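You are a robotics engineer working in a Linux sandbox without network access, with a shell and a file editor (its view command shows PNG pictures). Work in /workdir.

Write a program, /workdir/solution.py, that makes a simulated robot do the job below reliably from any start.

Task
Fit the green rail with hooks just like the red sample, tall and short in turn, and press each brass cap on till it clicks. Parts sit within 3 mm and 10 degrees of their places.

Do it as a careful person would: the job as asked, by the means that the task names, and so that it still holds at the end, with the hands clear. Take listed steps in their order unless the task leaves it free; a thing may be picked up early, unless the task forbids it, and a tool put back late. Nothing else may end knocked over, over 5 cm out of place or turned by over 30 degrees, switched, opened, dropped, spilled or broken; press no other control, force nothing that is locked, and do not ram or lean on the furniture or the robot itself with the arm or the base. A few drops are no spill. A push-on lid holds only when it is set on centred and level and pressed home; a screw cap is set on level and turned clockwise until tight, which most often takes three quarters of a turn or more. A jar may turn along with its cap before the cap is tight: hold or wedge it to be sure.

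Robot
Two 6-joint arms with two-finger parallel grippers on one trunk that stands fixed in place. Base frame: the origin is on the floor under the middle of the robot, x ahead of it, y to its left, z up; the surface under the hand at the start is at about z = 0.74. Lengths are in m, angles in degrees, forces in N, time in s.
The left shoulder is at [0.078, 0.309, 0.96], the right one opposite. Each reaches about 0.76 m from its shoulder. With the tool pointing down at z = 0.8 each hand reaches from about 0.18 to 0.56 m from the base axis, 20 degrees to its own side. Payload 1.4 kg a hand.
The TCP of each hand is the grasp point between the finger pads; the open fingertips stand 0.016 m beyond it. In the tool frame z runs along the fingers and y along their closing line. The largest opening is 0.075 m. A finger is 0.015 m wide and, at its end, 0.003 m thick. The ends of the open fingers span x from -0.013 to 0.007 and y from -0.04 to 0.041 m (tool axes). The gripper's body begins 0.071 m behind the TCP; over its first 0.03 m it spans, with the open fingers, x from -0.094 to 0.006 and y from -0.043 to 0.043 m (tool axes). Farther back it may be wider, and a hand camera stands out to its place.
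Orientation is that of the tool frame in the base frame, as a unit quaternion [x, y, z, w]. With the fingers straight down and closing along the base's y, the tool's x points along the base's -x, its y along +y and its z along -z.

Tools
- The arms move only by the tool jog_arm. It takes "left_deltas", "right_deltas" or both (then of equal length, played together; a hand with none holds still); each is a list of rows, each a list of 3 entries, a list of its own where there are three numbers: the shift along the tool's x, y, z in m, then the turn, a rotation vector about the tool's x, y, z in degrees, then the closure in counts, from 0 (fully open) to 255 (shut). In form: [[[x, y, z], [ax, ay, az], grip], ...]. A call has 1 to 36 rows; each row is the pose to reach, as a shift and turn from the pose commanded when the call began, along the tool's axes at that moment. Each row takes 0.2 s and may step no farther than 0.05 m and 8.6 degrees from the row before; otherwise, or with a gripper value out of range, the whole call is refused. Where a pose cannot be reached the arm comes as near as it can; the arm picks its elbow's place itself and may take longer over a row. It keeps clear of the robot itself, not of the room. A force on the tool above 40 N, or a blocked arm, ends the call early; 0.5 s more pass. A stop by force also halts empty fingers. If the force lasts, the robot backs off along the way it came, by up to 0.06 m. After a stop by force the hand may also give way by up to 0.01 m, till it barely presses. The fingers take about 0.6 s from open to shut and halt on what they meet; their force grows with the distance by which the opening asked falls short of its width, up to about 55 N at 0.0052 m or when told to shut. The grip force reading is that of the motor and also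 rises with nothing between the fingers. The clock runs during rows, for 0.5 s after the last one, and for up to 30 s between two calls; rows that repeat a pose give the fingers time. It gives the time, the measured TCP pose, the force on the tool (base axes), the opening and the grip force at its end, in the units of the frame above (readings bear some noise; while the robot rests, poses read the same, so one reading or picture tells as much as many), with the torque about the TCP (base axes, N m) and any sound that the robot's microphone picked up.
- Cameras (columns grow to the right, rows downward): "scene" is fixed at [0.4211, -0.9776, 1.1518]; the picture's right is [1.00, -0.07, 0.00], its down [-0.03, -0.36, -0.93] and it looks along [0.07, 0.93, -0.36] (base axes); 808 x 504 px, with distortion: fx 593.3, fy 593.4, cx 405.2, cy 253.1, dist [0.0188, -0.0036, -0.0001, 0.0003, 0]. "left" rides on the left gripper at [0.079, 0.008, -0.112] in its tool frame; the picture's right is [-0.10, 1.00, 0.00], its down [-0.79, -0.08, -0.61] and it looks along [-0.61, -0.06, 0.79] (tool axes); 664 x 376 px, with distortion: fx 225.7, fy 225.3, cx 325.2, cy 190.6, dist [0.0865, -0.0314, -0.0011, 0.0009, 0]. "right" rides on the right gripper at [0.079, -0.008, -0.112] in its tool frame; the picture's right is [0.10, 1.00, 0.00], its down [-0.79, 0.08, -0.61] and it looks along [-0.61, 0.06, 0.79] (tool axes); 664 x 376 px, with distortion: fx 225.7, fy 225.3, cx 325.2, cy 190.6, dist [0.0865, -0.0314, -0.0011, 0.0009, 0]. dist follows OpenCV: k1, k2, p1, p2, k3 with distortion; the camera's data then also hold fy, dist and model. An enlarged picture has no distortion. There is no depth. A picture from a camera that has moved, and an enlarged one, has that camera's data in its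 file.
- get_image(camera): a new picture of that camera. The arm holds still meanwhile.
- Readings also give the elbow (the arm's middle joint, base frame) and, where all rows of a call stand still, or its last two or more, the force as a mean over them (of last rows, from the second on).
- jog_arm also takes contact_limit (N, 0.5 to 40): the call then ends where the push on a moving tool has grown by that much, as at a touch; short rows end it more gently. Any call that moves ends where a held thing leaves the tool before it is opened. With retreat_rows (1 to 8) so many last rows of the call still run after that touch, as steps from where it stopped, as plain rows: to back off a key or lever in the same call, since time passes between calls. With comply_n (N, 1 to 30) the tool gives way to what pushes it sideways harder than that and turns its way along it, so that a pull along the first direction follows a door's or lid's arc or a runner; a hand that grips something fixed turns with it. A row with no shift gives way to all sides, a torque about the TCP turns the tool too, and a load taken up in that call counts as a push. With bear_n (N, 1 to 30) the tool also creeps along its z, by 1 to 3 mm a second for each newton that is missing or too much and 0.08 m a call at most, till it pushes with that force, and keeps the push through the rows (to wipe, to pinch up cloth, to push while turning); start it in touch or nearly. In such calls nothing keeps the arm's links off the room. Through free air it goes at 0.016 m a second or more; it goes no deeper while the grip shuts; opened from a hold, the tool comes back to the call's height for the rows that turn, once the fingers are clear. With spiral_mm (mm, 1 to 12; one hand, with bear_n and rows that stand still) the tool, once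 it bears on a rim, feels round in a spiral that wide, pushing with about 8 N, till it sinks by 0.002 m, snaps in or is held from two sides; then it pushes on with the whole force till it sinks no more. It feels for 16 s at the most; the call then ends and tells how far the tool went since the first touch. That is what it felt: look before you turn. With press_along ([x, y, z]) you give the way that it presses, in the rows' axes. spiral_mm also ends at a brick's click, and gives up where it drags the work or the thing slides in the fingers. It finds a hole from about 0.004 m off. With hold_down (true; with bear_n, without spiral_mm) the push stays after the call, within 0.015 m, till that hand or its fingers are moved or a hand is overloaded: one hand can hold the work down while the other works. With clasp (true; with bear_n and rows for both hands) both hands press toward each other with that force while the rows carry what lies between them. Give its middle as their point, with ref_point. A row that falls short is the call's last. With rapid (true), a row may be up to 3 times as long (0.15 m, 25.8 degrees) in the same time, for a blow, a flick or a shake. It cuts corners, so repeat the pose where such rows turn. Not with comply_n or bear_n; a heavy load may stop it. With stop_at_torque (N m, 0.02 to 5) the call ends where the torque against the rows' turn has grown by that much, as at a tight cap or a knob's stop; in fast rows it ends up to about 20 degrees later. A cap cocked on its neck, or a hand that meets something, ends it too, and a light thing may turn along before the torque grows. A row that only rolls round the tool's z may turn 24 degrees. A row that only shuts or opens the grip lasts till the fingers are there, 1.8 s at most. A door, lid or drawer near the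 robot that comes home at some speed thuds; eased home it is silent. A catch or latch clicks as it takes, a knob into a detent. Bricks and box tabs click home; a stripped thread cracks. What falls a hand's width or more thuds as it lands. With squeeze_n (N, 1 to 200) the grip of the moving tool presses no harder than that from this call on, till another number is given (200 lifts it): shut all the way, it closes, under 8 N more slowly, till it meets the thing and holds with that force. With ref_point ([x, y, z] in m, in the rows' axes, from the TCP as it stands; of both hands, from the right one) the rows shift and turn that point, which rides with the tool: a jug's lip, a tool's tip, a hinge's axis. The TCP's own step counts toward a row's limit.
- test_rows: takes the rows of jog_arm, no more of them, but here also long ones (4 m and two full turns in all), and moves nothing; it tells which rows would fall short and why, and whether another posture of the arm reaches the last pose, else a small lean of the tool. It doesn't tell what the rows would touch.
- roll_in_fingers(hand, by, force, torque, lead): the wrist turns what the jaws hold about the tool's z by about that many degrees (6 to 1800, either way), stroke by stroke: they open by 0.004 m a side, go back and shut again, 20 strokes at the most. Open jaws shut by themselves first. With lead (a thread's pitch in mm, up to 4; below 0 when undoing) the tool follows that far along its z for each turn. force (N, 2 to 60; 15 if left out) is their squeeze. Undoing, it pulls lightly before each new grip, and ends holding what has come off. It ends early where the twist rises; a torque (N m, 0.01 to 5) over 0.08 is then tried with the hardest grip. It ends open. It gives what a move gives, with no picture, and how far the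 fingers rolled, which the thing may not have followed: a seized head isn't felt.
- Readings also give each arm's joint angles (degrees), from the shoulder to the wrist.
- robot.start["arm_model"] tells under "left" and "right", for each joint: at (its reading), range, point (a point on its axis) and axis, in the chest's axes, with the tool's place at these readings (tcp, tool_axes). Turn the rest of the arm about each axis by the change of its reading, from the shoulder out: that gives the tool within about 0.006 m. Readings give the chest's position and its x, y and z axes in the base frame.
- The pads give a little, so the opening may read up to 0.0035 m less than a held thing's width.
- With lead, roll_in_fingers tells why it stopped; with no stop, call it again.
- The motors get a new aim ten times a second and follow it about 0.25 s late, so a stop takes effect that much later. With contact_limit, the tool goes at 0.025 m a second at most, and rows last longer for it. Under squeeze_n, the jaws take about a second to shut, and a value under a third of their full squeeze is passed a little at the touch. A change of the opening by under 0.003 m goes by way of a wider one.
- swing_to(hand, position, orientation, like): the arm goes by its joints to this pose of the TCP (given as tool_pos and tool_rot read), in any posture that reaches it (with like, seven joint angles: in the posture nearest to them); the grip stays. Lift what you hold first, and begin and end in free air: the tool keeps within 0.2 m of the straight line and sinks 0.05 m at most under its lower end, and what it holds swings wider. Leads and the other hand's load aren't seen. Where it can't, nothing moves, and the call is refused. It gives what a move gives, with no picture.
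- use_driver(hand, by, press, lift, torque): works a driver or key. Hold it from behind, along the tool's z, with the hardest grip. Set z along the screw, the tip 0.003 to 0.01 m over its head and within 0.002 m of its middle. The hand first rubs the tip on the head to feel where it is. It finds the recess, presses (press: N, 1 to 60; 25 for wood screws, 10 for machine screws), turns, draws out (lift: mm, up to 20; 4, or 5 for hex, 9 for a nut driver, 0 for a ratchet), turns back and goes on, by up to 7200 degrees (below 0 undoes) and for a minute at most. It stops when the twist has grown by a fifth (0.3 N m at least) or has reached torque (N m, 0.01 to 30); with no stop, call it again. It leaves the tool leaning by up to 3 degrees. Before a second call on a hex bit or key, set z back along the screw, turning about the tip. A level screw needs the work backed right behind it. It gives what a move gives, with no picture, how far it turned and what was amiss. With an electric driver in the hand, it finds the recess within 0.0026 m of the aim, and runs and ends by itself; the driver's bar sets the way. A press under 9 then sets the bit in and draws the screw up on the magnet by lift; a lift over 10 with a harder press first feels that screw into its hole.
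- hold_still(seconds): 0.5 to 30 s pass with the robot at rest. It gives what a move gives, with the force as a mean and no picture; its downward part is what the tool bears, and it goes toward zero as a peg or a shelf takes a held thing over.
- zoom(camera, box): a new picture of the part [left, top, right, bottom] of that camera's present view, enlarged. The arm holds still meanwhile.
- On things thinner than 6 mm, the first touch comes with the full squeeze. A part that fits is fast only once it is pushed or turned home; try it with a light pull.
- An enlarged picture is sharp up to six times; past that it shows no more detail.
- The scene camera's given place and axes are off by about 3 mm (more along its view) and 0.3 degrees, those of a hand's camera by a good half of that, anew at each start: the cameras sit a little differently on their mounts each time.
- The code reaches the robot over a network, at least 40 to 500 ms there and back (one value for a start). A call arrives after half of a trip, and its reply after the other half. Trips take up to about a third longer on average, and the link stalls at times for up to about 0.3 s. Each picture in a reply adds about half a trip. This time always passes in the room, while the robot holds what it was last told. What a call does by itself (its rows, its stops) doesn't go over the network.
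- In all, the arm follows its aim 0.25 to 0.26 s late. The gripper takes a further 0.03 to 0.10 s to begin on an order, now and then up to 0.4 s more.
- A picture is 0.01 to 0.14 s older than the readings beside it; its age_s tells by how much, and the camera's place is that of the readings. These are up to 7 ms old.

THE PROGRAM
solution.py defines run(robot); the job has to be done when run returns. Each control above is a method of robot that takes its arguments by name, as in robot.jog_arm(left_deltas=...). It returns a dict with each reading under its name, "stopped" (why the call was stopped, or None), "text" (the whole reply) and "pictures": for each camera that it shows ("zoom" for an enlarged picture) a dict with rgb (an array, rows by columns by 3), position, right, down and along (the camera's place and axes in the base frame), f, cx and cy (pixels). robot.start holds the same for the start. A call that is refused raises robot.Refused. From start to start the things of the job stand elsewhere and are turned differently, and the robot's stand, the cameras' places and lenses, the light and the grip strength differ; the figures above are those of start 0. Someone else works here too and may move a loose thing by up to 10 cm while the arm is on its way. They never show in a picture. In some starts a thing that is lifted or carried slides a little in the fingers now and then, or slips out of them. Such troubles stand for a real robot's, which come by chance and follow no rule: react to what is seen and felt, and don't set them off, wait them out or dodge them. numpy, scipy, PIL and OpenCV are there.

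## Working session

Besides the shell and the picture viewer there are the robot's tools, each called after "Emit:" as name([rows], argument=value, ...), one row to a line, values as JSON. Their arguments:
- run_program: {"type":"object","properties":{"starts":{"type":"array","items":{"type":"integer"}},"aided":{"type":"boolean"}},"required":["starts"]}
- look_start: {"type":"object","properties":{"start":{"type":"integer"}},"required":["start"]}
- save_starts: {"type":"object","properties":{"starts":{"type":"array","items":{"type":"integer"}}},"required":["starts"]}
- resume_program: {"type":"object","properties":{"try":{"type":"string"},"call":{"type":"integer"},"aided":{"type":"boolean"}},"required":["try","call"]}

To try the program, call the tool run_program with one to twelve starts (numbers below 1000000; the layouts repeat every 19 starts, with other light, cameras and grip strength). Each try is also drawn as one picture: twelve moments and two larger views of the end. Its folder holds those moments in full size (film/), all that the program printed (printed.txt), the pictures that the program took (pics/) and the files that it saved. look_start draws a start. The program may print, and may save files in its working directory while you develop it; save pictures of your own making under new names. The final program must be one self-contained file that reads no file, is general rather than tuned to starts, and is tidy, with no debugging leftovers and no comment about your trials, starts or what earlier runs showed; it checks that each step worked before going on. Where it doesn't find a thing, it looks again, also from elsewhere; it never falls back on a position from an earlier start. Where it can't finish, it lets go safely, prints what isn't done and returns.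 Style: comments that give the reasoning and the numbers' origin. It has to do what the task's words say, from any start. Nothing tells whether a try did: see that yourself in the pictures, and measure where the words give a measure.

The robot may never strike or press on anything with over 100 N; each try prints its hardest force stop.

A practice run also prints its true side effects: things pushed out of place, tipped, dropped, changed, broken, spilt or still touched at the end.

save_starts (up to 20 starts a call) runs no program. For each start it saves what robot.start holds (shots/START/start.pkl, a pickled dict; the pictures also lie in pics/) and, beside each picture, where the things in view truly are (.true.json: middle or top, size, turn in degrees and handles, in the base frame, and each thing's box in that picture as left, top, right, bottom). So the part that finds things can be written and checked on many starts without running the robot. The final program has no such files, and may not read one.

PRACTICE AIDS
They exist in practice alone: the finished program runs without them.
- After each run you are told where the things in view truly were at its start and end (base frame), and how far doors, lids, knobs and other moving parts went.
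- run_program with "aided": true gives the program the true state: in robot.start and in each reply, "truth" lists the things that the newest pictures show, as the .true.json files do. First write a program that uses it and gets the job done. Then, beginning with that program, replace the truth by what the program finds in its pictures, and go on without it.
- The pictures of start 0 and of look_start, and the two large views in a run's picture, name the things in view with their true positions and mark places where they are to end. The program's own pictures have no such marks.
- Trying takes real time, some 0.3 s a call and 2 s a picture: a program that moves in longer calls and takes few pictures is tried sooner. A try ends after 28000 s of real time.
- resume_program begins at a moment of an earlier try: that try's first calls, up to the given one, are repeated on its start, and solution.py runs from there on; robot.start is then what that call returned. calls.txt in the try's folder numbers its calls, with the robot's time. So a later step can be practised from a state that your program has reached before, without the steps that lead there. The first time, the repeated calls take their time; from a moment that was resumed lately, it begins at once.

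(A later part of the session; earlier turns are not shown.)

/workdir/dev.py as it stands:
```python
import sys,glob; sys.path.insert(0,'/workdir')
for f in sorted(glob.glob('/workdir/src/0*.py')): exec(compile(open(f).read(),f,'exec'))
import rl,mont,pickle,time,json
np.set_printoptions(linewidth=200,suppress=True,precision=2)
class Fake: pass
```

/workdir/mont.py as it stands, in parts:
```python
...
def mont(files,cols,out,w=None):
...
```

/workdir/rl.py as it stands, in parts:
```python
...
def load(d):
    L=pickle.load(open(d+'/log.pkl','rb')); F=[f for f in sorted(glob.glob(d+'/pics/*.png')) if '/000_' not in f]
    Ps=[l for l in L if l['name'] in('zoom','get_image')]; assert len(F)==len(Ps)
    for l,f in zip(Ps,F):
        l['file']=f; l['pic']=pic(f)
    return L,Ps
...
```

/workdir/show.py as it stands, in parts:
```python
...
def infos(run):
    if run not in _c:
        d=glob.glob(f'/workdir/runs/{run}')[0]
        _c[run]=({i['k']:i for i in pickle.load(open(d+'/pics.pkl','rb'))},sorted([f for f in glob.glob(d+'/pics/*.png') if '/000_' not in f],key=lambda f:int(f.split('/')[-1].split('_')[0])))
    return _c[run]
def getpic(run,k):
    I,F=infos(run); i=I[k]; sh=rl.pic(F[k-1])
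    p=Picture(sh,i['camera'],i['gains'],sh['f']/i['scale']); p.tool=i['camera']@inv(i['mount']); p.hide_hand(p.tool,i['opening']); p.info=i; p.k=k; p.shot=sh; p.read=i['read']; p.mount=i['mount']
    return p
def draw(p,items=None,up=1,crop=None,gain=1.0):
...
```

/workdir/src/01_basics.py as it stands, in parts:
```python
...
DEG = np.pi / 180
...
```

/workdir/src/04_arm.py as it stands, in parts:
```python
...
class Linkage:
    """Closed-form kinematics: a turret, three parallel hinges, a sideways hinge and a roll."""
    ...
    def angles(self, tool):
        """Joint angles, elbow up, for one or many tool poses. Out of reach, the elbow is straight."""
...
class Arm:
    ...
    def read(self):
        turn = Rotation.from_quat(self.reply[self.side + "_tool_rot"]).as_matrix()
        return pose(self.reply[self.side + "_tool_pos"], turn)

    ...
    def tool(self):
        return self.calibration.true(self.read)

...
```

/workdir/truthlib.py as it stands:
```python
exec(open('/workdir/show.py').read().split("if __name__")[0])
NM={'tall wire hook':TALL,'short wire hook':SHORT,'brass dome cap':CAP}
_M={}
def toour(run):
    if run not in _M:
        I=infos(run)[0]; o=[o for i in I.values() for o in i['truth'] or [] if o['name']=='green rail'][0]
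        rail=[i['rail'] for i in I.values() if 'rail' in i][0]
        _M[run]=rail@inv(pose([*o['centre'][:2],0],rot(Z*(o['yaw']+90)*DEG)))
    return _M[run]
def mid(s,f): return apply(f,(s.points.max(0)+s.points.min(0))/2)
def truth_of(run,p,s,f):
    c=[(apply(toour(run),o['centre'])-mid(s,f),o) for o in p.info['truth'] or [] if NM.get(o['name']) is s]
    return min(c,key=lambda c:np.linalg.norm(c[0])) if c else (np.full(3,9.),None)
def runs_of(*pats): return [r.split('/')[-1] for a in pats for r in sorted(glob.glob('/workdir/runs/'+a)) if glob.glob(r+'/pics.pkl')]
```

Emit:
run_program(starts=[3,4,9,12,18,2,17,13], aided=true)

```text
start 3: the program ran to its end; ended at 833 s after 640 calls; force stops 0; side effects: none; picture: runs/010_start3/film.png
truly, at the start (base frame, m): tall wire hook middle [0.538, -0.004, 0.777], turned -4.0 degrees; short wire hook middle [0.427, -0.386, 0.766], turned -56.0 degrees; tall wire hook middle [0.593, -0.369, 0.777], turned -84.0 degrees; short wire hook middle [0.616, 0.127, 0.766], turned -14.0 degrees; tall wire hook middle [0.6, 0.026, 0.777], turned -2.0 degrees; brass dome cap middle [0.354, 0.12, 0.747], turned -23.0 degrees; brass dome cap middle [0.374, 0.119, 0.749], turned 112.0 degrees; brass dome cap middle [0.516, 0.117, 0.759], turned -48.0 degrees; brass dome cap middle [0.377, -0.242, 0.747], turned 120.0 degrees; brass dome cap middle [0.469, -0.331, 0.759], turned 170.0 degrees; green rail middle [0.453, -0.1, 0.763], turned -90.0 degrees
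truly, at the end (base frame, m): tall wire hook middle [0.454, -0.101, 0.789], turned -90.0 degrees; short wire hook middle [0.455, -0.185, 0.778], turned -89.0 degrees; tall wire hook middle [0.455, -0.268, 0.789], turned -89.0 degrees; short wire hook middle [0.455, -0.017, 0.778], turned -91.0 degrees; tall wire hook middle [0.456, 0.067, 0.789], turned -89.0 degrees; brass dome cap middle [0.467, 0.068, 0.774], turned -74.0 degrees; brass dome cap middle [0.467, -0.1, 0.774], turned -123.0 degrees; brass dome cap middle [0.467, -0.016, 0.774], turned -99.0 degrees; brass dome cap middle [0.467, -0.184, 0.774], turned 88.0 degrees; brass dome cap middle [0.467, -0.268, 0.774], turned -140.0 degrees

start 4: the program ran to its end; ended at 962 s after 664 calls; force stops 0; side effects: none; picture: runs/010_start4/film.png
truly, at the start (base frame, m): tall wire hook middle [0.522, 0.336, 0.777], turned -54.0 degrees; short wire hook middle [0.42, -0.372, 0.766], turned 117.0 degrees; tall wire hook middle [0.378, -0.327, 0.765], turned -120.0 degrees; short wire hook middle [0.601, 0.064, 0.766], turned -117.0 degrees; tall wire hook middle [0.434, 0.292, 0.777], turned 46.0 degrees; brass dome cap middle [0.39, -0.187, 0.752], turned -168.0 degrees; brass dome cap middle [0.563, -0.233, 0.759], turned 157.0 degrees; brass dome cap middle [0.498, -0.288, 0.759], turned 178.0 degrees; brass dome cap middle [0.635, -0.143, 0.759], turned 163.0 degrees; brass dome cap middle [0.599, 0.016, 0.759], turned 49.0 degrees; green rail middle [0.453, -0.05, 0.763], turned -90.0 degrees; hook rail job board middle [0.671, -0.05, 0.786], turned -90.0 degrees
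truly, at the end (base frame, m): tall wire hook middle [0.455, 0.118, 0.789], turned -89.0 degrees; short wire hook middle [0.454, -0.134, 0.778], turned -91.0 degrees; tall wire hook middle [0.456, -0.219, 0.789], turned -89.0 degrees; short wire hook middle [0.454, 0.034, 0.778], turned -89.0 degrees; tall wire hook middle [0.455, -0.05, 0.789], turned -89.0 degrees; brass dome cap middle [0.467, -0.05, 0.774], turned -151.0 degrees; brass dome cap middle [0.467, -0.134, 0.774], turned 157.0 degrees; brass dome cap middle [0.467, -0.218, 0.774], turned -126.0 degrees; brass dome cap middle [0.467, 0.034, 0.774], turned 163.0 degrees; brass dome cap middle [0.467, 0.118, 0.774], turned -131.0 degrees
Trying again: the tall hook has slid in the fingers.
Trying again: the cap has been moved.
Trying again: the cap has slid in the fingers.

start 9: the program ran to its end; ended at 812 s after 601 calls; force stops 0; side effects: none; picture: runs/010_start9/film.png
truly, at the start (base frame, m): tall wire hook middle [0.345, -0.111, 0.747], turned 3.0 degrees; short wire hook middle [0.358, -0.199, 0.754], turned -40.0 degrees; tall wire hook middle [0.52, -0.222, 0.777], turned 107.0 degrees; short wire hook middle [0.407, 0.227, 0.766], turned -180.0 degrees; tall wire hook middle [0.446, 0.223, 0.777], turned -40.0 degrees; brass dome cap middle [0.636, 0.058, 0.759], turned -48.0 degrees; brass dome cap middle [0.512, -0.315, 0.759], turned -97.0 degrees; brass dome cap middle [0.555, -0.351, 0.759], turned -34.0 degrees; brass dome cap middle [0.575, 0.171, 0.759], turned 85.0 degrees; brass dome cap middle [0.588, -0.054, 0.759], turned 1.0 degrees; green rail middle [0.453, -0.05, 0.763], turned -90.0 degrees
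truly, at the end (base frame, m): tall wire hook middle [0.455, -0.05, 0.789], turned -91.0 degrees; short wire hook middle [0.455, -0.134, 0.778], turned -91.0 degrees; tall wire hook middle [0.455, -0.218, 0.789], turned -90.0 degrees; short wire hook middle [0.454, 0.034, 0.778], turned -90.0 degrees; tall wire hook middle [0.454, 0.118, 0.789], turned -91.0 degrees; brass dome cap middle [0.468, 0.034, 0.774], turned 21.0 degrees; brass dome cap middle [0.468, -0.134, 0.774], turned -69.0 degrees; brass dome cap middle [0.468, -0.218, 0.774], turned -34.0 degrees; brass dome cap middle [0.468, 0.118, 0.774], turned 93.0 degrees; brass dome cap middle [0.468, -0.05, 0.774], turned -21.0 degrees
Trying again: the hook has left its stud.

start 12: the program ran to its end; ended at 1113 s after 833 calls; force stops 0; side effects: none; picture: runs/010_start12/film.png
truly, at the start (base frame, m): tall wire hook middle [0.554, 0.342, 0.777], turned 45.0 degrees; short wire hook middle [0.413, -0.294, 0.766], turned -138.0 degrees; tall wire hook middle [0.364, -0.175, 0.765], turned 84.0 degrees; short wire hook middle [0.527, 0.3, 0.766], turned 89.0 degrees; tall wire hook middle [0.349, 0.22, 0.76], turned -111.0 degrees; brass dome cap middle [0.641, 0.102, 0.759], turned 30.0 degrees; brass dome cap middle [0.355, -0.243, 0.747], turned -7.0 degrees; brass dome cap middle [0.541, -0.366, 0.759], turned -136.0 degrees; brass dome cap middle [0.638, -0.121, 0.759], turned -10.0 degrees; brass dome cap middle [0.559, 0.011, 0.759], turned 50.0 degrees; green rail middle [0.453, -0.05, 0.763], turned -90.0 degrees; hook rail job board middle [0.671, -0.05, 0.786], turned -90.0 degrees
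truly, at the end (base frame, m): tall wire hook middle [0.454, 0.117, 0.789], turned -90.0 degrees; short wire hook middle [0.455, -0.135, 0.778], turned -89.0 degrees; tall wire hook middle [0.456, -0.218, 0.789], turned -89.0 degrees; short wire hook middle [0.453, 0.033, 0.778], turned -88.0 degrees; tall wire hook middle [0.455, -0.051, 0.789], turned -90.0 degrees; brass dome cap middle [0.467, 0.118, 0.774], turned 15.0 degrees; brass dome cap middle [0.467, -0.134, 0.774], turned 97.0 degrees; brass dome cap middle [0.467, -0.218, 0.774], turned -135.0 degrees; brass dome cap middle [0.467, -0.05, 0.774], turned -30.0 degrees; brass dome cap middle [0.467, 0.034, 0.774], turned 101.0 degrees
Trying again: the short hook has slid in the fingers.
Trying again: the short hook has slid in the fingers.
Trying again: stopped in row 1 (left hand): the held thing left the tool; the commanded pose is now the measured one.
Trying again: the cap has been moved.
Trying again: the cap has slid in the fingers.
Trying again: the cap has slid in the fingers.

start 18: the program ran to its end; ended at 907 s after 667 calls; force stops 0; side effects: none; picture: runs/010_start18/film.png
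truly, at the start (base frame, m): tall wire hook middle [0.357, 0.29, 0.747], turned -70.0 degrees; short wire hook middle [0.394, -0.362, 0.766], turned 92.0 degrees; tall wire hook middle [0.369, -0.32, 0.757], turned 177.0 degrees; short wire hook middle [0.575, 0.31, 0.766], turned 38.0 degrees; tall wire hook middle [0.566, 0.04, 0.777], turned -131.0 degrees; brass dome cap middle [0.566, -0.135, 0.759], turned 175.0 degrees; brass dome cap middle [0.47, 0.3, 0.759], turned 149.0 degrees; brass dome cap middle [0.516, -0.344, 0.759], turned -168.0 degrees; brass dome cap middle [0.646, -0.154, 0.759], turned -177.0 degrees; brass dome cap middle [0.355, -0.299, 0.747], turned -42.0 degrees; green rail middle [0.453, -0.05, 0.763], turned -90.0 degrees; hook rail job board middle [0.671, -0.05, 0.786], turned -90.0 degrees
truly, at the end (base frame, m): tall wire hook middle [0.454, 0.118, 0.789], turned -89.0 degrees; short wire hook middle [0.455, -0.133, 0.778], turned -91.0 degrees; tall wire hook middle [0.455, -0.218, 0.789], turned -91.0 degrees; short wire hook middle [0.454, 0.035, 0.778], turned -91.0 degrees; tall wire hook middle [0.456, -0.05, 0.789], turned -91.0 degrees; brass dome cap middle [0.468, -0.05, 0.774], turned 144.0 degrees; brass dome cap middle [0.468, 0.118, 0.774], turned -143.0 degrees; brass dome cap middle [0.468, -0.218, 0.774], turned -169.0 degrees; brass dome cap middle [0.468, 0.034, 0.774], turned 153.0 degrees; brass dome cap middle [0.468, -0.134, 0.774], turned -64.0 degrees

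start 2: the program ran to its end; ended at 856 s after 581 calls; force stops 0; side effects: none; picture: runs/010_start2/film.png
truly, at the start (base frame, m): tall wire hook middle [0.427, -0.162, 0.765], turned -71.0 degrees; short wire hook middle [0.499, -0.419, 0.766], turned -12.0 degrees; tall wire hook middle [0.466, -0.356, 0.777], turned 165.0 degrees; short wire hook middle [0.689, 0.144, 0.766], turned -143.0 degrees; tall wire hook middle [0.569, 0.3, 0.777], turned -112.0 degrees; brass dome cap middle [0.673, -0.197, 0.759], turned -104.0 degrees; brass dome cap middle [0.692, -0.24, 0.759], turned -89.0 degrees; brass dome cap middle [0.426, -0.043, 0.747], turned 114.0 degrees; brass dome cap middle [0.62, -0.303, 0.759], turned -1.0 degrees; brass dome cap middle [0.548, -0.423, 0.759], turned -76.0 degrees; green rail middle [0.503, -0.1, 0.763], turned -90.0 degrees
truly, at the end (base frame, m): tall wire hook middle [0.505, -0.1, 0.789], turned -90.0 degrees; short wire hook middle [0.505, -0.184, 0.778], turned -90.0 degrees; tall wire hook middle [0.505, -0.267, 0.789], turned -91.0 degrees; short wire hook middle [0.505, -0.017, 0.778], turned -89.0 degrees; tall wire hook middle [0.506, 0.069, 0.789], turned -90.0 degrees; brass dome cap middle [0.518, -0.016, 0.774], turned -102.0 degrees; brass dome cap middle [0.518, -0.1, 0.774], turned -72.0 degrees; brass dome cap middle [0.518, 0.068, 0.774], turned 111.0 degrees; brass dome cap middle [0.518, -0.184, 0.774], turned -1.0 degrees; brass dome cap middle [0.518, -0.268, 0.774], turned -67.0 degrees

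start 17: the program ran to its end; ended at 627 s after 356 calls; force stops 0; side effects: hr hook1 is still touched; picture: runs/010_start17/film.png
truly, at the start (base frame, m): tall wire hook middle [0.537, 0.164, 0.777], turned -23.0 degrees; short wire hook middle [0.687, -0.125, 0.766], turned -7.0 degrees; tall wire hook middle [0.467, -0.416, 0.777], turned -173.0 degrees; short wire hook middle [0.574, 0.012, 0.766], turned 41.0 degrees; tall wire hook middle [0.493, 0.231, 0.777], turned 75.0 degrees; brass dome cap middle [0.426, 0.01, 0.747], turned -139.0 degrees; brass dome cap middle [0.643, -0.254, 0.759], turned 103.0 degrees; brass dome cap middle [0.647, 0.018, 0.759], turned 29.0 degrees; brass dome cap middle [0.438, -0.229, 0.747], turned -9.0 degrees; brass dome cap middle [0.576, -0.388, 0.759], turned 70.0 degrees; green rail middle [0.503, -0.15, 0.763], turned -90.0 degrees
truly, at the end (base frame, m): tall wire hook middle [0.537, 0.164, 0.777], turned -23.0 degrees; short wire hook middle [0.357, -0.056, 0.85], turned -31.0 degrees; tall wire hook middle [0.504, -0.317, 0.789], turned -91.0 degrees; short wire hook middle [0.574, 0.012, 0.766], turned 41.0 degrees; tall wire hook middle [0.493, 0.231, 0.777], turned 75.0 degrees; brass dome cap middle [0.426, 0.01, 0.747], turned -139.0 degrees; brass dome cap middle [0.643, -0.254, 0.759], turned 103.0 degrees; brass dome cap middle [0.647, 0.018, 0.759], turned 29.0 degrees; brass dome cap middle [0.438, -0.229, 0.747], turned -9.0 degrees; brass dome cap middle [0.576, -0.388, 0.759], turned 70.0 degrees; green rail middle [0.503, -0.15, 0.763], turned -90.0 degrees; hook rail job board middle [0.721, -0.15, 0.786], turned -90.0 degrees
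.
Trying again: there is no place to set the short hook down.
Trying again: there is no place to set the short hook down.
Trying again: there is no place to set the short hook down.
Trying again: there is no place to set the short hook down.
Trying again: there is no place to set the short hook down.
Trying again: there is no place to set the short hook down.
Trying again: there is no place to set the short hook down.
Trying again: there is no place to set the short hook down.
Trying again: there is no place to set the short hook down.
Trying again: there is no place to set the short hook down.
Trying again: there is no place to set the short hook down.
Trying again: there is no place to set the short hook down.
Trying again: there is no place to set the short hook down.
Trying again: there is no place to set the short hook down.
Trying again: there is no place to set the short hook down.
Trying again: there is no place to set the short hook down.
Trying again: there is no place to set the short hook down.
Trying again: there is no place to set the short hook down.
Trying again: there is no place to set the short hook down.
Trying again: there is no place to set the short hook down.
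Trying again: there is no place to set the short hook down.
Trying again: there is no place to set the short hook down.
Trying again: there is no place to set the short hook down.
Trying again: there is no place to set the short hook down.
Trying again: there is no place to set the short hook down.
Trying again: there is no place to set the short hook down.
Trying again: there is no place to set the short hook down.
Trying again: there is no place to set the short hook down.
Trying again: there is no place to set the short hook down.
Trying again: there is no place to set the short hook down.
Trying again: there is no place to set the short hook down.
While clearing the hands: there is no place to set the short hook down.
While clearing the hands: there is no place to set the short hook down.
While clearing the hands: there is no place to set the short hook down.
Not done: the short hook on stud 2 from the right.
Not done: the tall hook on stud 3 from the right.
Not done: the short hook on stud 4 from the right.
Not done: the tall hook on stud 5 from the right.
Not done: the cap on stud 1 from the right.
Not done: the cap on stud 2 from the right.
Not done: the cap on stud 3 from the right.
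Not done: the cap on stud 4 from the right.
Not done: the cap on stud 5 from the right.

start 13: the program ran to its end; ended at 1156 s after 725 calls; force stops 0; side effects: none; picture: runs/010_start13/film.png
truly, at the start (base frame, m): tall wire hook middle [0.636, 0.097, 0.777], turned -124.0 degrees; short wire hook middle [0.388, -0.144, 0.754], turned -2.0 degrees; tall wire hook middle [0.524, -0.101, 0.777], turned -26.0 degrees; short wire hook middle [0.514, 0.199, 0.766], turned 101.0 degrees; tall wire hook middle [0.458, 0.098, 0.777], turned 162.0 degrees; brass dome cap middle [0.375, 0.014, 0.747], turned -170.0 degrees; brass dome cap middle [0.455, 0.232, 0.759], turned -129.0 degrees; brass dome cap middle [0.377, 0.162, 0.747], turned 14.0 degrees; brass dome cap middle [0.371, -0.305, 0.747], turned -49.0 degrees; brass dome cap middle [0.554, -0.215, 0.759], turned -129.0 degrees; green rail middle [0.453, -0.15, 0.763], turned -90.0 degrees; hook rail job board middle [0.671, -0.15, 0.786], turned -90.0 degrees
truly, at the end (base frame, m): tall wire hook middle [0.455, -0.15, 0.789], turned -92.0 degrees; short wire hook middle [0.455, -0.235, 0.778], turned -90.0 degrees; tall wire hook middle [0.456, -0.319, 0.789], turned -90.0 degrees; short wire hook middle [0.456, -0.067, 0.778], turned -90.0 degrees; tall wire hook middle [0.456, 0.018, 0.789], turned -90.0 degrees; brass dome cap middle [0.468, -0.234, 0.774], turned 79.0 degrees; brass dome cap middle [0.467, 0.018, 0.774], turned 161.0 degrees; brass dome cap middle [0.468, -0.15, 0.774], turned -63.0 degrees; brass dome cap middle [0.467, -0.066, 0.774], turned -145.0 degrees; brass dome cap middle [0.468, -0.318, 0.774], turned -131.0 degrees; green rail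 middle [0.454, -0.15, 0.763], turned -90.0 degrees
Trying again: stopped in row 8 (left hand): the held thing left the tool; the commanded pose is now the measured one.
Trying again: stopped in row 18 (left hand): the held thing left the tool; the commanded pose is now the measured one.
```

```bash
cd /workdir && ls runs/010_start17 && grep -v lower runs/010_start17/dbg.txt | awk '/MOVE 1/{f=1} f' | head -22 | cut -c1-180; for r in runs/010_start*; do echo $r; grep -E "over pic|HIGH" $r/dbg.txt | sed -E 's/.*ERR (\[[^]]*\]).*/\1/; s/.*HIGH (...).*/HIGH\1/' | tr '\n' ' '; echo; done
```

```text
calls.txt
dbg.txt
film
film.png
pics
pics.pkl
printed.txt
solution.py
[199 343s] MOVE 1 right short hook upright [682.1 -129.8 760.2] w 8 lean 48 -> upright [350. -60. 748.]
[201 347s] pic56 0.2s 9 | short upright [683 -131 760] 0.96
[204 353s] sighted pic57 upright [-0.2 0.3 -0.2] [0.3 -0.4 0.4] 0.98 ERR [-0.3 1.9 -0.4] tilt 0/0 yaw 1
[209 361s] shut 5.1 7.8 miss [0. -0.6 -0.6]
[212 366s] sighted pic58 held [0.1 -0. 0.5] [0.1 0.2 0. ] 0.27 ERR [2. 0.7 2.1] tilt 9/1 yaw 0
[212 366s] sighted pic58 held [4.6 -0.9 2.2] [5.3 -2.3 0.2] 0.78 ERR [-2.2 2.3 -0.1] tilt 9/6 yaw 0
[212 366s] SLID
[212 366s] TROUBLE there is no place to set the short hook down
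[214 370s] TROUBLE there is no place to set the short hook down
[216 373s] TROUBLE there is no place to set the short hook down
[218 377s] TROUBLE there is no place to set the short hook down
[220 380s] TROUBLE there is no place to set the short hook down
[222 384s] TROUBLE there is no place to set the short hook down
[224 387s] TROUBLE there is no place to set the short hook down
[226 390s] TROUBLE there is no place to set the short hook down
[228 394s] TROUBLE there is no place to set the short hook down
[230 397s] TROUBLE there is no place to set the short hook down
[232 400s] TROUBLE there is no place to set the short hook down
[234 404s] TROUBLE there is no place to set the short hook down
[236 408s] TROUBLE there is no place to set the short hook down
[238 411s] TROUBLE there is no place to set the short hook down
[240 414s] TROUBLE there is no place to set the short hook down
runs/010_start12
[1.1 0.1 -0.3] [0.8 -0.9 0.1] [-0.2 -1.4 -1.1] [0.7 0.6 -0.2] [-1.7 0.2 0.7] [0.6 -1.1 -0.3] [-0.3 -0.3 0.5] [0.7 -0.2 0.7] [0.4 1. 0.8] [0.1 0.5 0.5] 
runs/010_start13
[0.9 -0.7 -1.2] [0.4 -0.4 -0.2] [-0.1 0.3 -0.9] [0.1 -0.8 0.3] [1.1 0.4 -0.7] [0.8 -1.4 -0. ] [0.7 -1.2 -0.1] [-0. -0.2 0.4] [-1.2 -0.9 -0.1] [-0.5 -1.1 0.3] 
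runs/010_start17
[0.4 1.2 -0.2] 
runs/010_start18
[0.1 -0.2 -0.6] [-0.5 -0.1 0. ] [1. -0. -0.2] [-0.4 -0.3 -0.2] [-1.2 0. -0.3] [-0.1 1.6 0.1] [0.5 -0. 0.2] [1.3 -1.2 0.8] [-0.4 0.3 1.1] [-1.7 -0.3 1.8] 
runs/010_start2
[-0. -0.1 -0.1] [-1. 0.3 0.5] [-0.1 -1.4 -0.9] [-1. -0.8 -0.4] [2.1 0.9 -0.1] [-0.1 0.5 0.4] [0.4 -1.4 -0. ] [1.1 0.5 0.2] [1.1 -1.9 0.2] [-0.8 -0.2 1.1] 
runs/010_start3
[0.3 -1.6 -0.9] [0.1 -1.4 -1.1] [-1. -1.4 -0.4] [-0.1 -2.2 -0.7] [0.5 0. -0.9] [0.4 0.3 -0.2] [0.4 0.7 -0.8] [0. -1.5 0.1] [0.5 0.3 -0.3] [-0.2 -0.1 1.8] 
runs/010_start4
[-0.4 -0.1 -0.7] [-0.8 -0.7 0.8] [0.1 -0.1 -0.6] [0.9 0.3 0.8] [-0.4 -0.9 -0. ] [-1.1 -0.4 0.7] [0.6 -0.4 -0.5] [-0.1 -0.9 -0.2] [-0.7 -0.1 1.3] [-1.9 1.1 1.2] 
runs/010_start9
[0. -1.1 -0.1] [0.6 -0.4 -0.7] [-0.9 0.3 -1.2] [-1.4 -0.5 -0.3] [-0.5 -1. -0.2] [1.3 0.7 -0. ] [1.6 -0.1 -0.1] [1.9 -0.8 0.4] [-2. -1.2 -0.4] [-2.2 0.7 -0.1] HIGH6.0 [-2.5 1.3 0. ] HIGH5.7 [-2.3 0.7 0.2] 
```

```bash
cd /workdir && for r in runs/010_start*; do echo $r; grep -v lower $r/dbg.txt | grep -B2 -E "SLID|UNCLEAR|has left its" | grep -v "^--" | cut -c1-150 | sed 's/^\[[0-9]* [0-9]*s\] //; s/sighted //' | tr '\n' '|' | sed 's/SLID|/SLID\n/g; s/UNCLEAR|/UNCLEAR\n/g; s/stud|/stud\n/g'; done
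```

```text
runs/010_start12
pic53 held [-0.1 0.2 0. ] [-0.2 -0.1 -0.4] 0.68 ERR [1.2 -1.5 0.1] tilt 0/0 yaw -0|pic53 held [0.2 1.4 1.2] [-3.4 2.4 -0.5] 0.80 ERR [0.4 -3.1 -0.8] tilt 0/4 yaw -0|SLID
pic89 held [0.3 0. 0.2] [-0.2 -0.8 -0.1] 0.76 ERR [-0.5 -0.3 -4.4] tilt 8/1 yaw -1|pic89 held [-1.3 -0. -2.8] [-1.3 8.2 -1. ] 0.92 ERR [0.3 -0.2 -0.5] tilt 8/9 yaw 0|SLID
pic96 held [-0.3 0.1 -0.4] [-0.3 -0.7 -0. ] 0.83 ERR [-0. -0.9 -2.6] tilt 3/1 yaw 1|pic96 held [-1.8 -0. -1. ] [-0.7 3.4 0.3] 0.94 ERR [1.1 -0.9 -1.5] tilt 3/3 yaw 0|SLID
pic138 held [-0.3 0.1 -1.6] [0.1 0.3 -0. ] 0.70 ERR [0.2 0.6 -0.7] tilt 0/0|pic138 held [1.9 -0.9 -3.3] [0.9 2. -0. ] 0.84 ERR [-2. 1.5 1. ] tilt 0/2|SLID
pic151 held [0.8 0.2 0.5] [0.2 1.1 -0. ] 0.55 ERR [1.1 0.3 0.3] tilt 0/1|pic151 held [3.6 -0.1 -0.7] [0.7 1.8 -0. ] 0.67 ERR [-1.6 0.6 1.5] tilt 0/2|SLID
runs/010_start13
runs/010_start17
pic58 held [0.1 -0. 0.5] [0.1 0.2 0. ] 0.27 ERR [2. 0.7 2.1] tilt 9/1 yaw 0|pic58 held [4.6 -0.9 2.2] [5.3 -2.3 0.2] 0.78 ERR [-2.2 2.3 -0.1] tilt 9/6 yaw 0|SLID
runs/010_start18
runs/010_start2
runs/010_start3
pic74 held [0.3 -0.3 0.9] [-0.4 1.4 0.7] 0.48 ERR [-0.1 0.5 1.3] tilt 9/2 yaw -1|pic74 held [2.4 0.5 2.3] [3.8 -7.5 -1.2] 0.80 ERR [-1.2 0.4 -1.1] tilt 9/8 yaw 1|SLID
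pic108 held [1. 0.1 -0.2] [-0.2 0.2 0.8] 0.74 ERR [1.9 -0.5 0.3] tilt 82/81|pic108 held [3.7 1.7 -0.2] [-0.1 0.1 0.6] 0.96 ERR [-0.8 -2.1 0.3] tilt 82/81|SLID
pic109 held [-0.2 -0.5 0.2] [0.6 0.2 0. ] 0.58 ERR [1.6 -3.2 1.8] tilt 1/1|pic109 held [0.1 -2.5 2.5] [3.6 0.2 0. ] 0.82 ERR [1.4 -1.2 -0.5] tilt 1/4|SLID
runs/010_start4
pic72 held [-0.1 -0.2 -0.2] [-0.6 -0.2 -0.4] 0.53 ERR [1.2 0.1 -4. ] tilt 3/1 yaw 1|pic72 held [-2.2 -0.2 -0.3] [-0.9 3.2 0.5] 0.71 ERR [2.7 -0.1 -3.4] tilt 3/3 yaw 0|SLID
pic120 held [0.6 0.2 -0.1] [0.2 0.7 -0. ] 0.59 ERR [-0.3 0.9 -0.1] tilt 1/1|pic120 held [3.7 -0.2 -1.6] [-0.2 1.1 0. ] 0.75 ERR [-3.4 1.2 1.4] tilt 1/2|SLID
runs/010_start9
firm|pic106 fitted [0.3 0. 0.3] [-0. -0.2 0. ] 0.00 ERR [-1.9 -0. -0.8] tilt 0/0 yaw -0|TROUBLE the hook has left its stud
```

```bash
cd /workdir && export OMP_NUM_THREADS=1 && grep -v lower runs/010_start9/dbg.txt | awk '/MOVE 9/{f=1} f' | cut -c1-150; for r in runs/010_start*; do grep -E -A1 "firm" $r/dbg.txt | grep fitted | sed -E 's/.*\] ([01]\.[0-9]+) ERR.*/\1/' | tr '\n' ' '; done; K=$(grep -v lower runs/010_start9/dbg.txt | awk '/MOVE 9/{f=1} f' | grep -o "over pic[0-9]*" | grep -o "[0-9]*" | tr '\n' ' '); python3 show.py 010_start9 2 664 106 $K
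```

```text
[540 751s] MOVE 9 left cap upright [576.8 179. 759.1] w 22 lean 18 -> fitted [467. 124.6 773.4]
[542 754s] pic117 0.1s 1 | cap upright [577 177 759] 0.93
[545 757s] sighted pic118 upright [-0.5 0.5 -0.3] [0.3 0.1 0. ] 0.96 ERR [-2.2 1. 0.2] tilt 0/1
[552 764s] shut 20.7 22.0 miss [-0.3 0.4 -0.5]
[556 768s] sighted pic120 held [0.3 -0.1 0.1] [-0.1 0.2 -0. ] 0.92 ERR [-0.6 -0.3 2.2] tilt 1/0
[556 768s] sighted pic120 held [0.6 -0.2 -0.2] [-0.7 0.1 0. ] 0.95 ERR [-0.9 -0.2 2.5] tilt 1/1
[556 768s] firm
[556 768s] sighted pic119 fitted [-1.1 -0.3 0.5] [0.1 0.7 0.5] 0.80 ERR [-0.6 0.2 -0.7] tilt 0/1 yaw -1
[562 773s] over pic121 [0.2 0.3 -0.3] ERR [-2.2 0.7 -0.1] tilt 1/0
[567 778s] HIGH 6.075024142279339
[572 781s] over pic122 [-0.1 0.2 0.6] ERR [-2.5 1.3 0. ] tilt 1/0
[578 787s] HIGH 5.751850071758713
[581 788s] over pic123 [-0.1 -0.3 -0.6] ERR [-2.3 0.7 0.2] tilt 1/0
[592 798s] !! None ['heard: snap']
[601 812s] cpu 48.192769988
0.71 0.97 0.99 1.00 0.76 0.91 0.80 0.94 0.85 0.76 0.72 0.97 0.93 0.99 0.63 0.83 0.92 0.99 1.00 0.93 0.67 0.94 0.97 0.80 0.73 0.69 1.00 0.98 1.00 0.81 0.80 0.99 1.00 0.00 1.00 0.80 
```

View /workdir/pics/m.png

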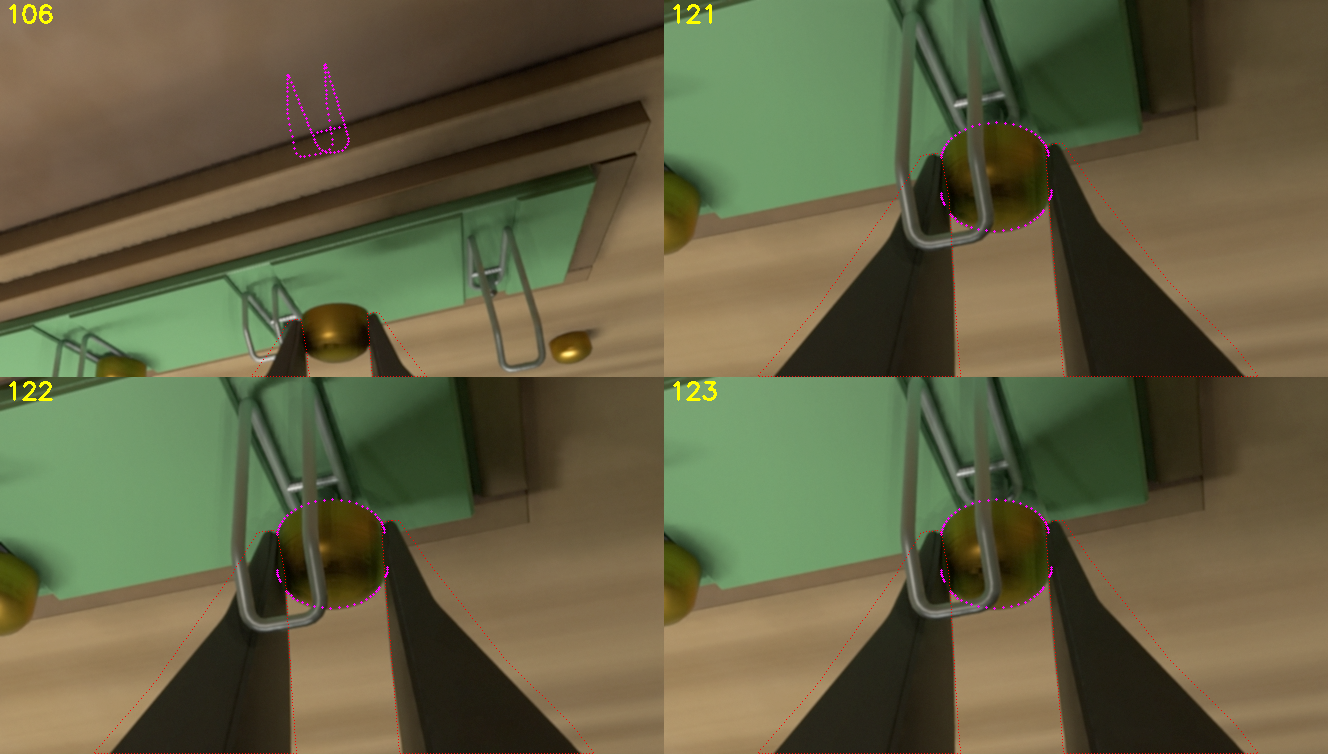

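```bash
cd /workdir && export OMP_NUM_THREADS=1 && grep -v lower runs/010_start9/dbg.txt | awk '/MOVE 8/{f=1} /MOVE 9/{f=0} f' | cut -c1-170 | head -24; ls runs/010_start9/pics | grep -E "^10[5-8]_"; for f in runs/010_start9/pics/10[5-7]_*.json; do cat $f | tr -d ' \n' | cut -c1-420; echo; done; grep -n -E "^ *(48[0-9]|49[0-2])\b" runs/010_start9/calls.txt | cut -c1-200
```

```text
[458 656s] MOVE 8 left cap upright [634.3 65.4 759.1] w 22 lean 36 -> fitted [467.3 40.6 773.4]
[461 666s] pic104 0.1s 2 | cap upright [639 64 759] 0.96
[464 672s] sighted pic105 upright [-0.4 0.6 -0.8] [0.3 0.8 0. ] 0.95 ERR [-3.8 0.3 0.7] tilt 0/1
[471 679s] shut 20.4 22.0 miss [-0.2 -0.1 -0.3]
[475 683s] sighted pic107 held [0.5 -0. -0.3] [0.2 0.7 -0. ] 0.72 ERR [-35.7 26.1 -34.8] tilt 6/0
[475 683s] sighted pic107 held [2.1 -0.4 -1.1] [0.9 1.7 -0. ] 0.78 ERR [-37.3 26.5 -34. ] tilt 6/1
[475 683s] firm
[475 683s] sighted pic106 fitted [0.3 0. 0.3] [-0. -0.2 0. ] 0.00 ERR [-1.9 -0. -0.8] tilt 0/0 yaw -0
[475 683s] TROUBLE the hook has left its stud
[479 688s] sighted pic108 held [0.3 -0.2 -0.3] [0.3 0.5 0. ] 0.76 ERR [-1.1 1.2 0.5] tilt 1/0
[479 688s] sighted pic108 held [1.7 -0.9 -1. ] [0.5 0.9 0. ] 0.81 ERR [-2.5 1.9 1.3] tilt 1/1
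[479 688s] firm
[495 704s] pic109 0.1s 2 | cap upright [541 59 759] 0.95
[497 707s] sighted pic110 fitted [-0.4 -1. 0.4] [0. 0.3 0.8] 0.81 ERR [-1.1 0.9 -0.7] tilt 0/0 yaw -1
[499 709s] pic111 0.1s 2 | cap upright [540 60 759] 0.98
[499 709s] MOVE 8 left cap upright [540.4 59.9 759. ] w 22 lean 24 -> fitted [467.3 40.6 773.4]
[501 712s] pic112 0.1s 2 | cap upright [540 58 759] 0.93
[504 715s] sighted pic113 upright [-0.5 -0.4 0.1] [0.5 -0.1 0. ] 0.93 ERR [-0.5 1.2 -0.1] tilt 0/1
[512 723s] shut 20.9 22.0 miss [0.6 0. 0.1]
[516 728s] sighted pic115 held [0.3 0. -0.3] [-0. 0.3 -0. ] 0.95 ERR [-0.8 0.5 -0.4] tilt 0/0
[516 728s] sighted pic115 held [1.1 0.2 -0.9] [0.1 -0.1 0. ] 0.95 ERR [-1.6 0.3 0.1] tilt 0/0
[516 728s] firm
[516 728s] sighted pic114 fitted [-0.8 -0.4 0.6] [-0.5 0.6 -0.3] 1.00 ERR [-0.8 0.4 -1. ] tilt 0/1 yaw 0
[524 735s] over pic116 [0. 0.3 0.1] ERR [-2. -1.2 -0.4] tilt 0/0
105_zoom.json
105_zoom.png
108_zoom.json
108_zoom.png
{"position":[0.3014,-0.4391,0.9145],"right":[-0.8605,0.4303,-0.2727],"down":[-0.1683,0.2651,0.9494],"along":[0.4808,0.8629,-0.1558],"f":350.1,"cx":342.1,"cy":283.1,"age_s":0.033}

480:480 689.2 s jog_arm
481:481 690.4 s jog_arm
482:482 691.3 s jog_arm
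483:483 692.1 s jog_arm
484:484 693.0 s jog_arm
485:485 693.8 s jog_arm
486:486 694.7 s jog_arm
487:487 695.5 s jog_arm
488:488 696.4 s jog_arm
489:489 697.2 s jog_arm
490:490 698.1 s jog_arm
491:491 698.9 s jog_arm
492:492 700.1 s jog_arm
```

```bash
cd /workdir && export OMP_NUM_THREADS=1 && sed -n 470,479p runs/010_start9/calls.txt; cat > t2.py <<'EOF'
exec(open('/workdir/truthlib.py').read())
r='010_start9'
d=pickle.load(open(f'shots/9/start.pkl','rb')); L=Linkage(d,'left')
for k in (105,106,107,108,114,115):
    p=getpic(r,k); print(k,p.info['n'],infos(r)[1][k-1][-14:],json.load(open(infos(r)[1][k-1][:-3]+'json'))['age_s'],p.read[:3,3]*1000,p.tool[:3,3]*1000,L.angles(p.read)/DEG,[o['centre'] for o in p.info['truth'] if 'cap' in o['name'] and o['centre'][2]>.79])
mont.mont([draw(getpic(r,k),gain=.7) for k in (106,107,114,115)],2,'/workdir/pics/m.png',560)
EOF
python3 t2.py
```

```text
470 677.8 s jog_arm
471 678.7 s jog_arm
472 680.9 s jog_arm
473 683.2 s jog_arm
474 683.3 s zoom
475 683.6 s zoom
476 685.0 s jog_arm
477 685.8 s jog_arm
478 687.5 s jog_arm
479 687.6 s zoom
105 464 s/513_zoom.png 0.031 [633.1  60.7 783. ] [629.58  66.45 788.01] [-23.41  74.29  21.16  51.05   3.14  -1.28] []
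106 474 s/523_zoom.png 0.025 [462.5  38.1 846.7] [457.38  40.26 851.83] [-36.67  33.15  82.42  33.45  15.89 -21.07] [[0.427, 0.063, 0.8]]
107 475 s/524_zoom.png 0.023 [462.5  38.1 846.7] [457.38  40.26 851.83] [-36.67  33.15  82.42  33.45  15.89 -21.07] [[0.433, 0.058, 0.806]]
108 479 s/528_zoom.png 0.028 [533.6  58.4 847.6] [529.1   62.44 853.59] [-28.31  41.82  68.1   35.94   5.58  -5.6 ] [[0.539, 0.053, 0.843]]
114 515 s/565_zoom.png 0.024 [463.9  35.8 849.9] [460.49  36.5  851.65] [-36.29  46.68  54.5   67.19  20.68 -52.39] [[0.466, 0.033, 0.839]]
115 516 s/566_zoom.png 0.032 [463.9  35.8 849.9] [460.1   36.98 851.84] [-36.29  46.68  54.5   67.19  20.68 -52.39] [[0.466, 0.033, 0.839]]
```

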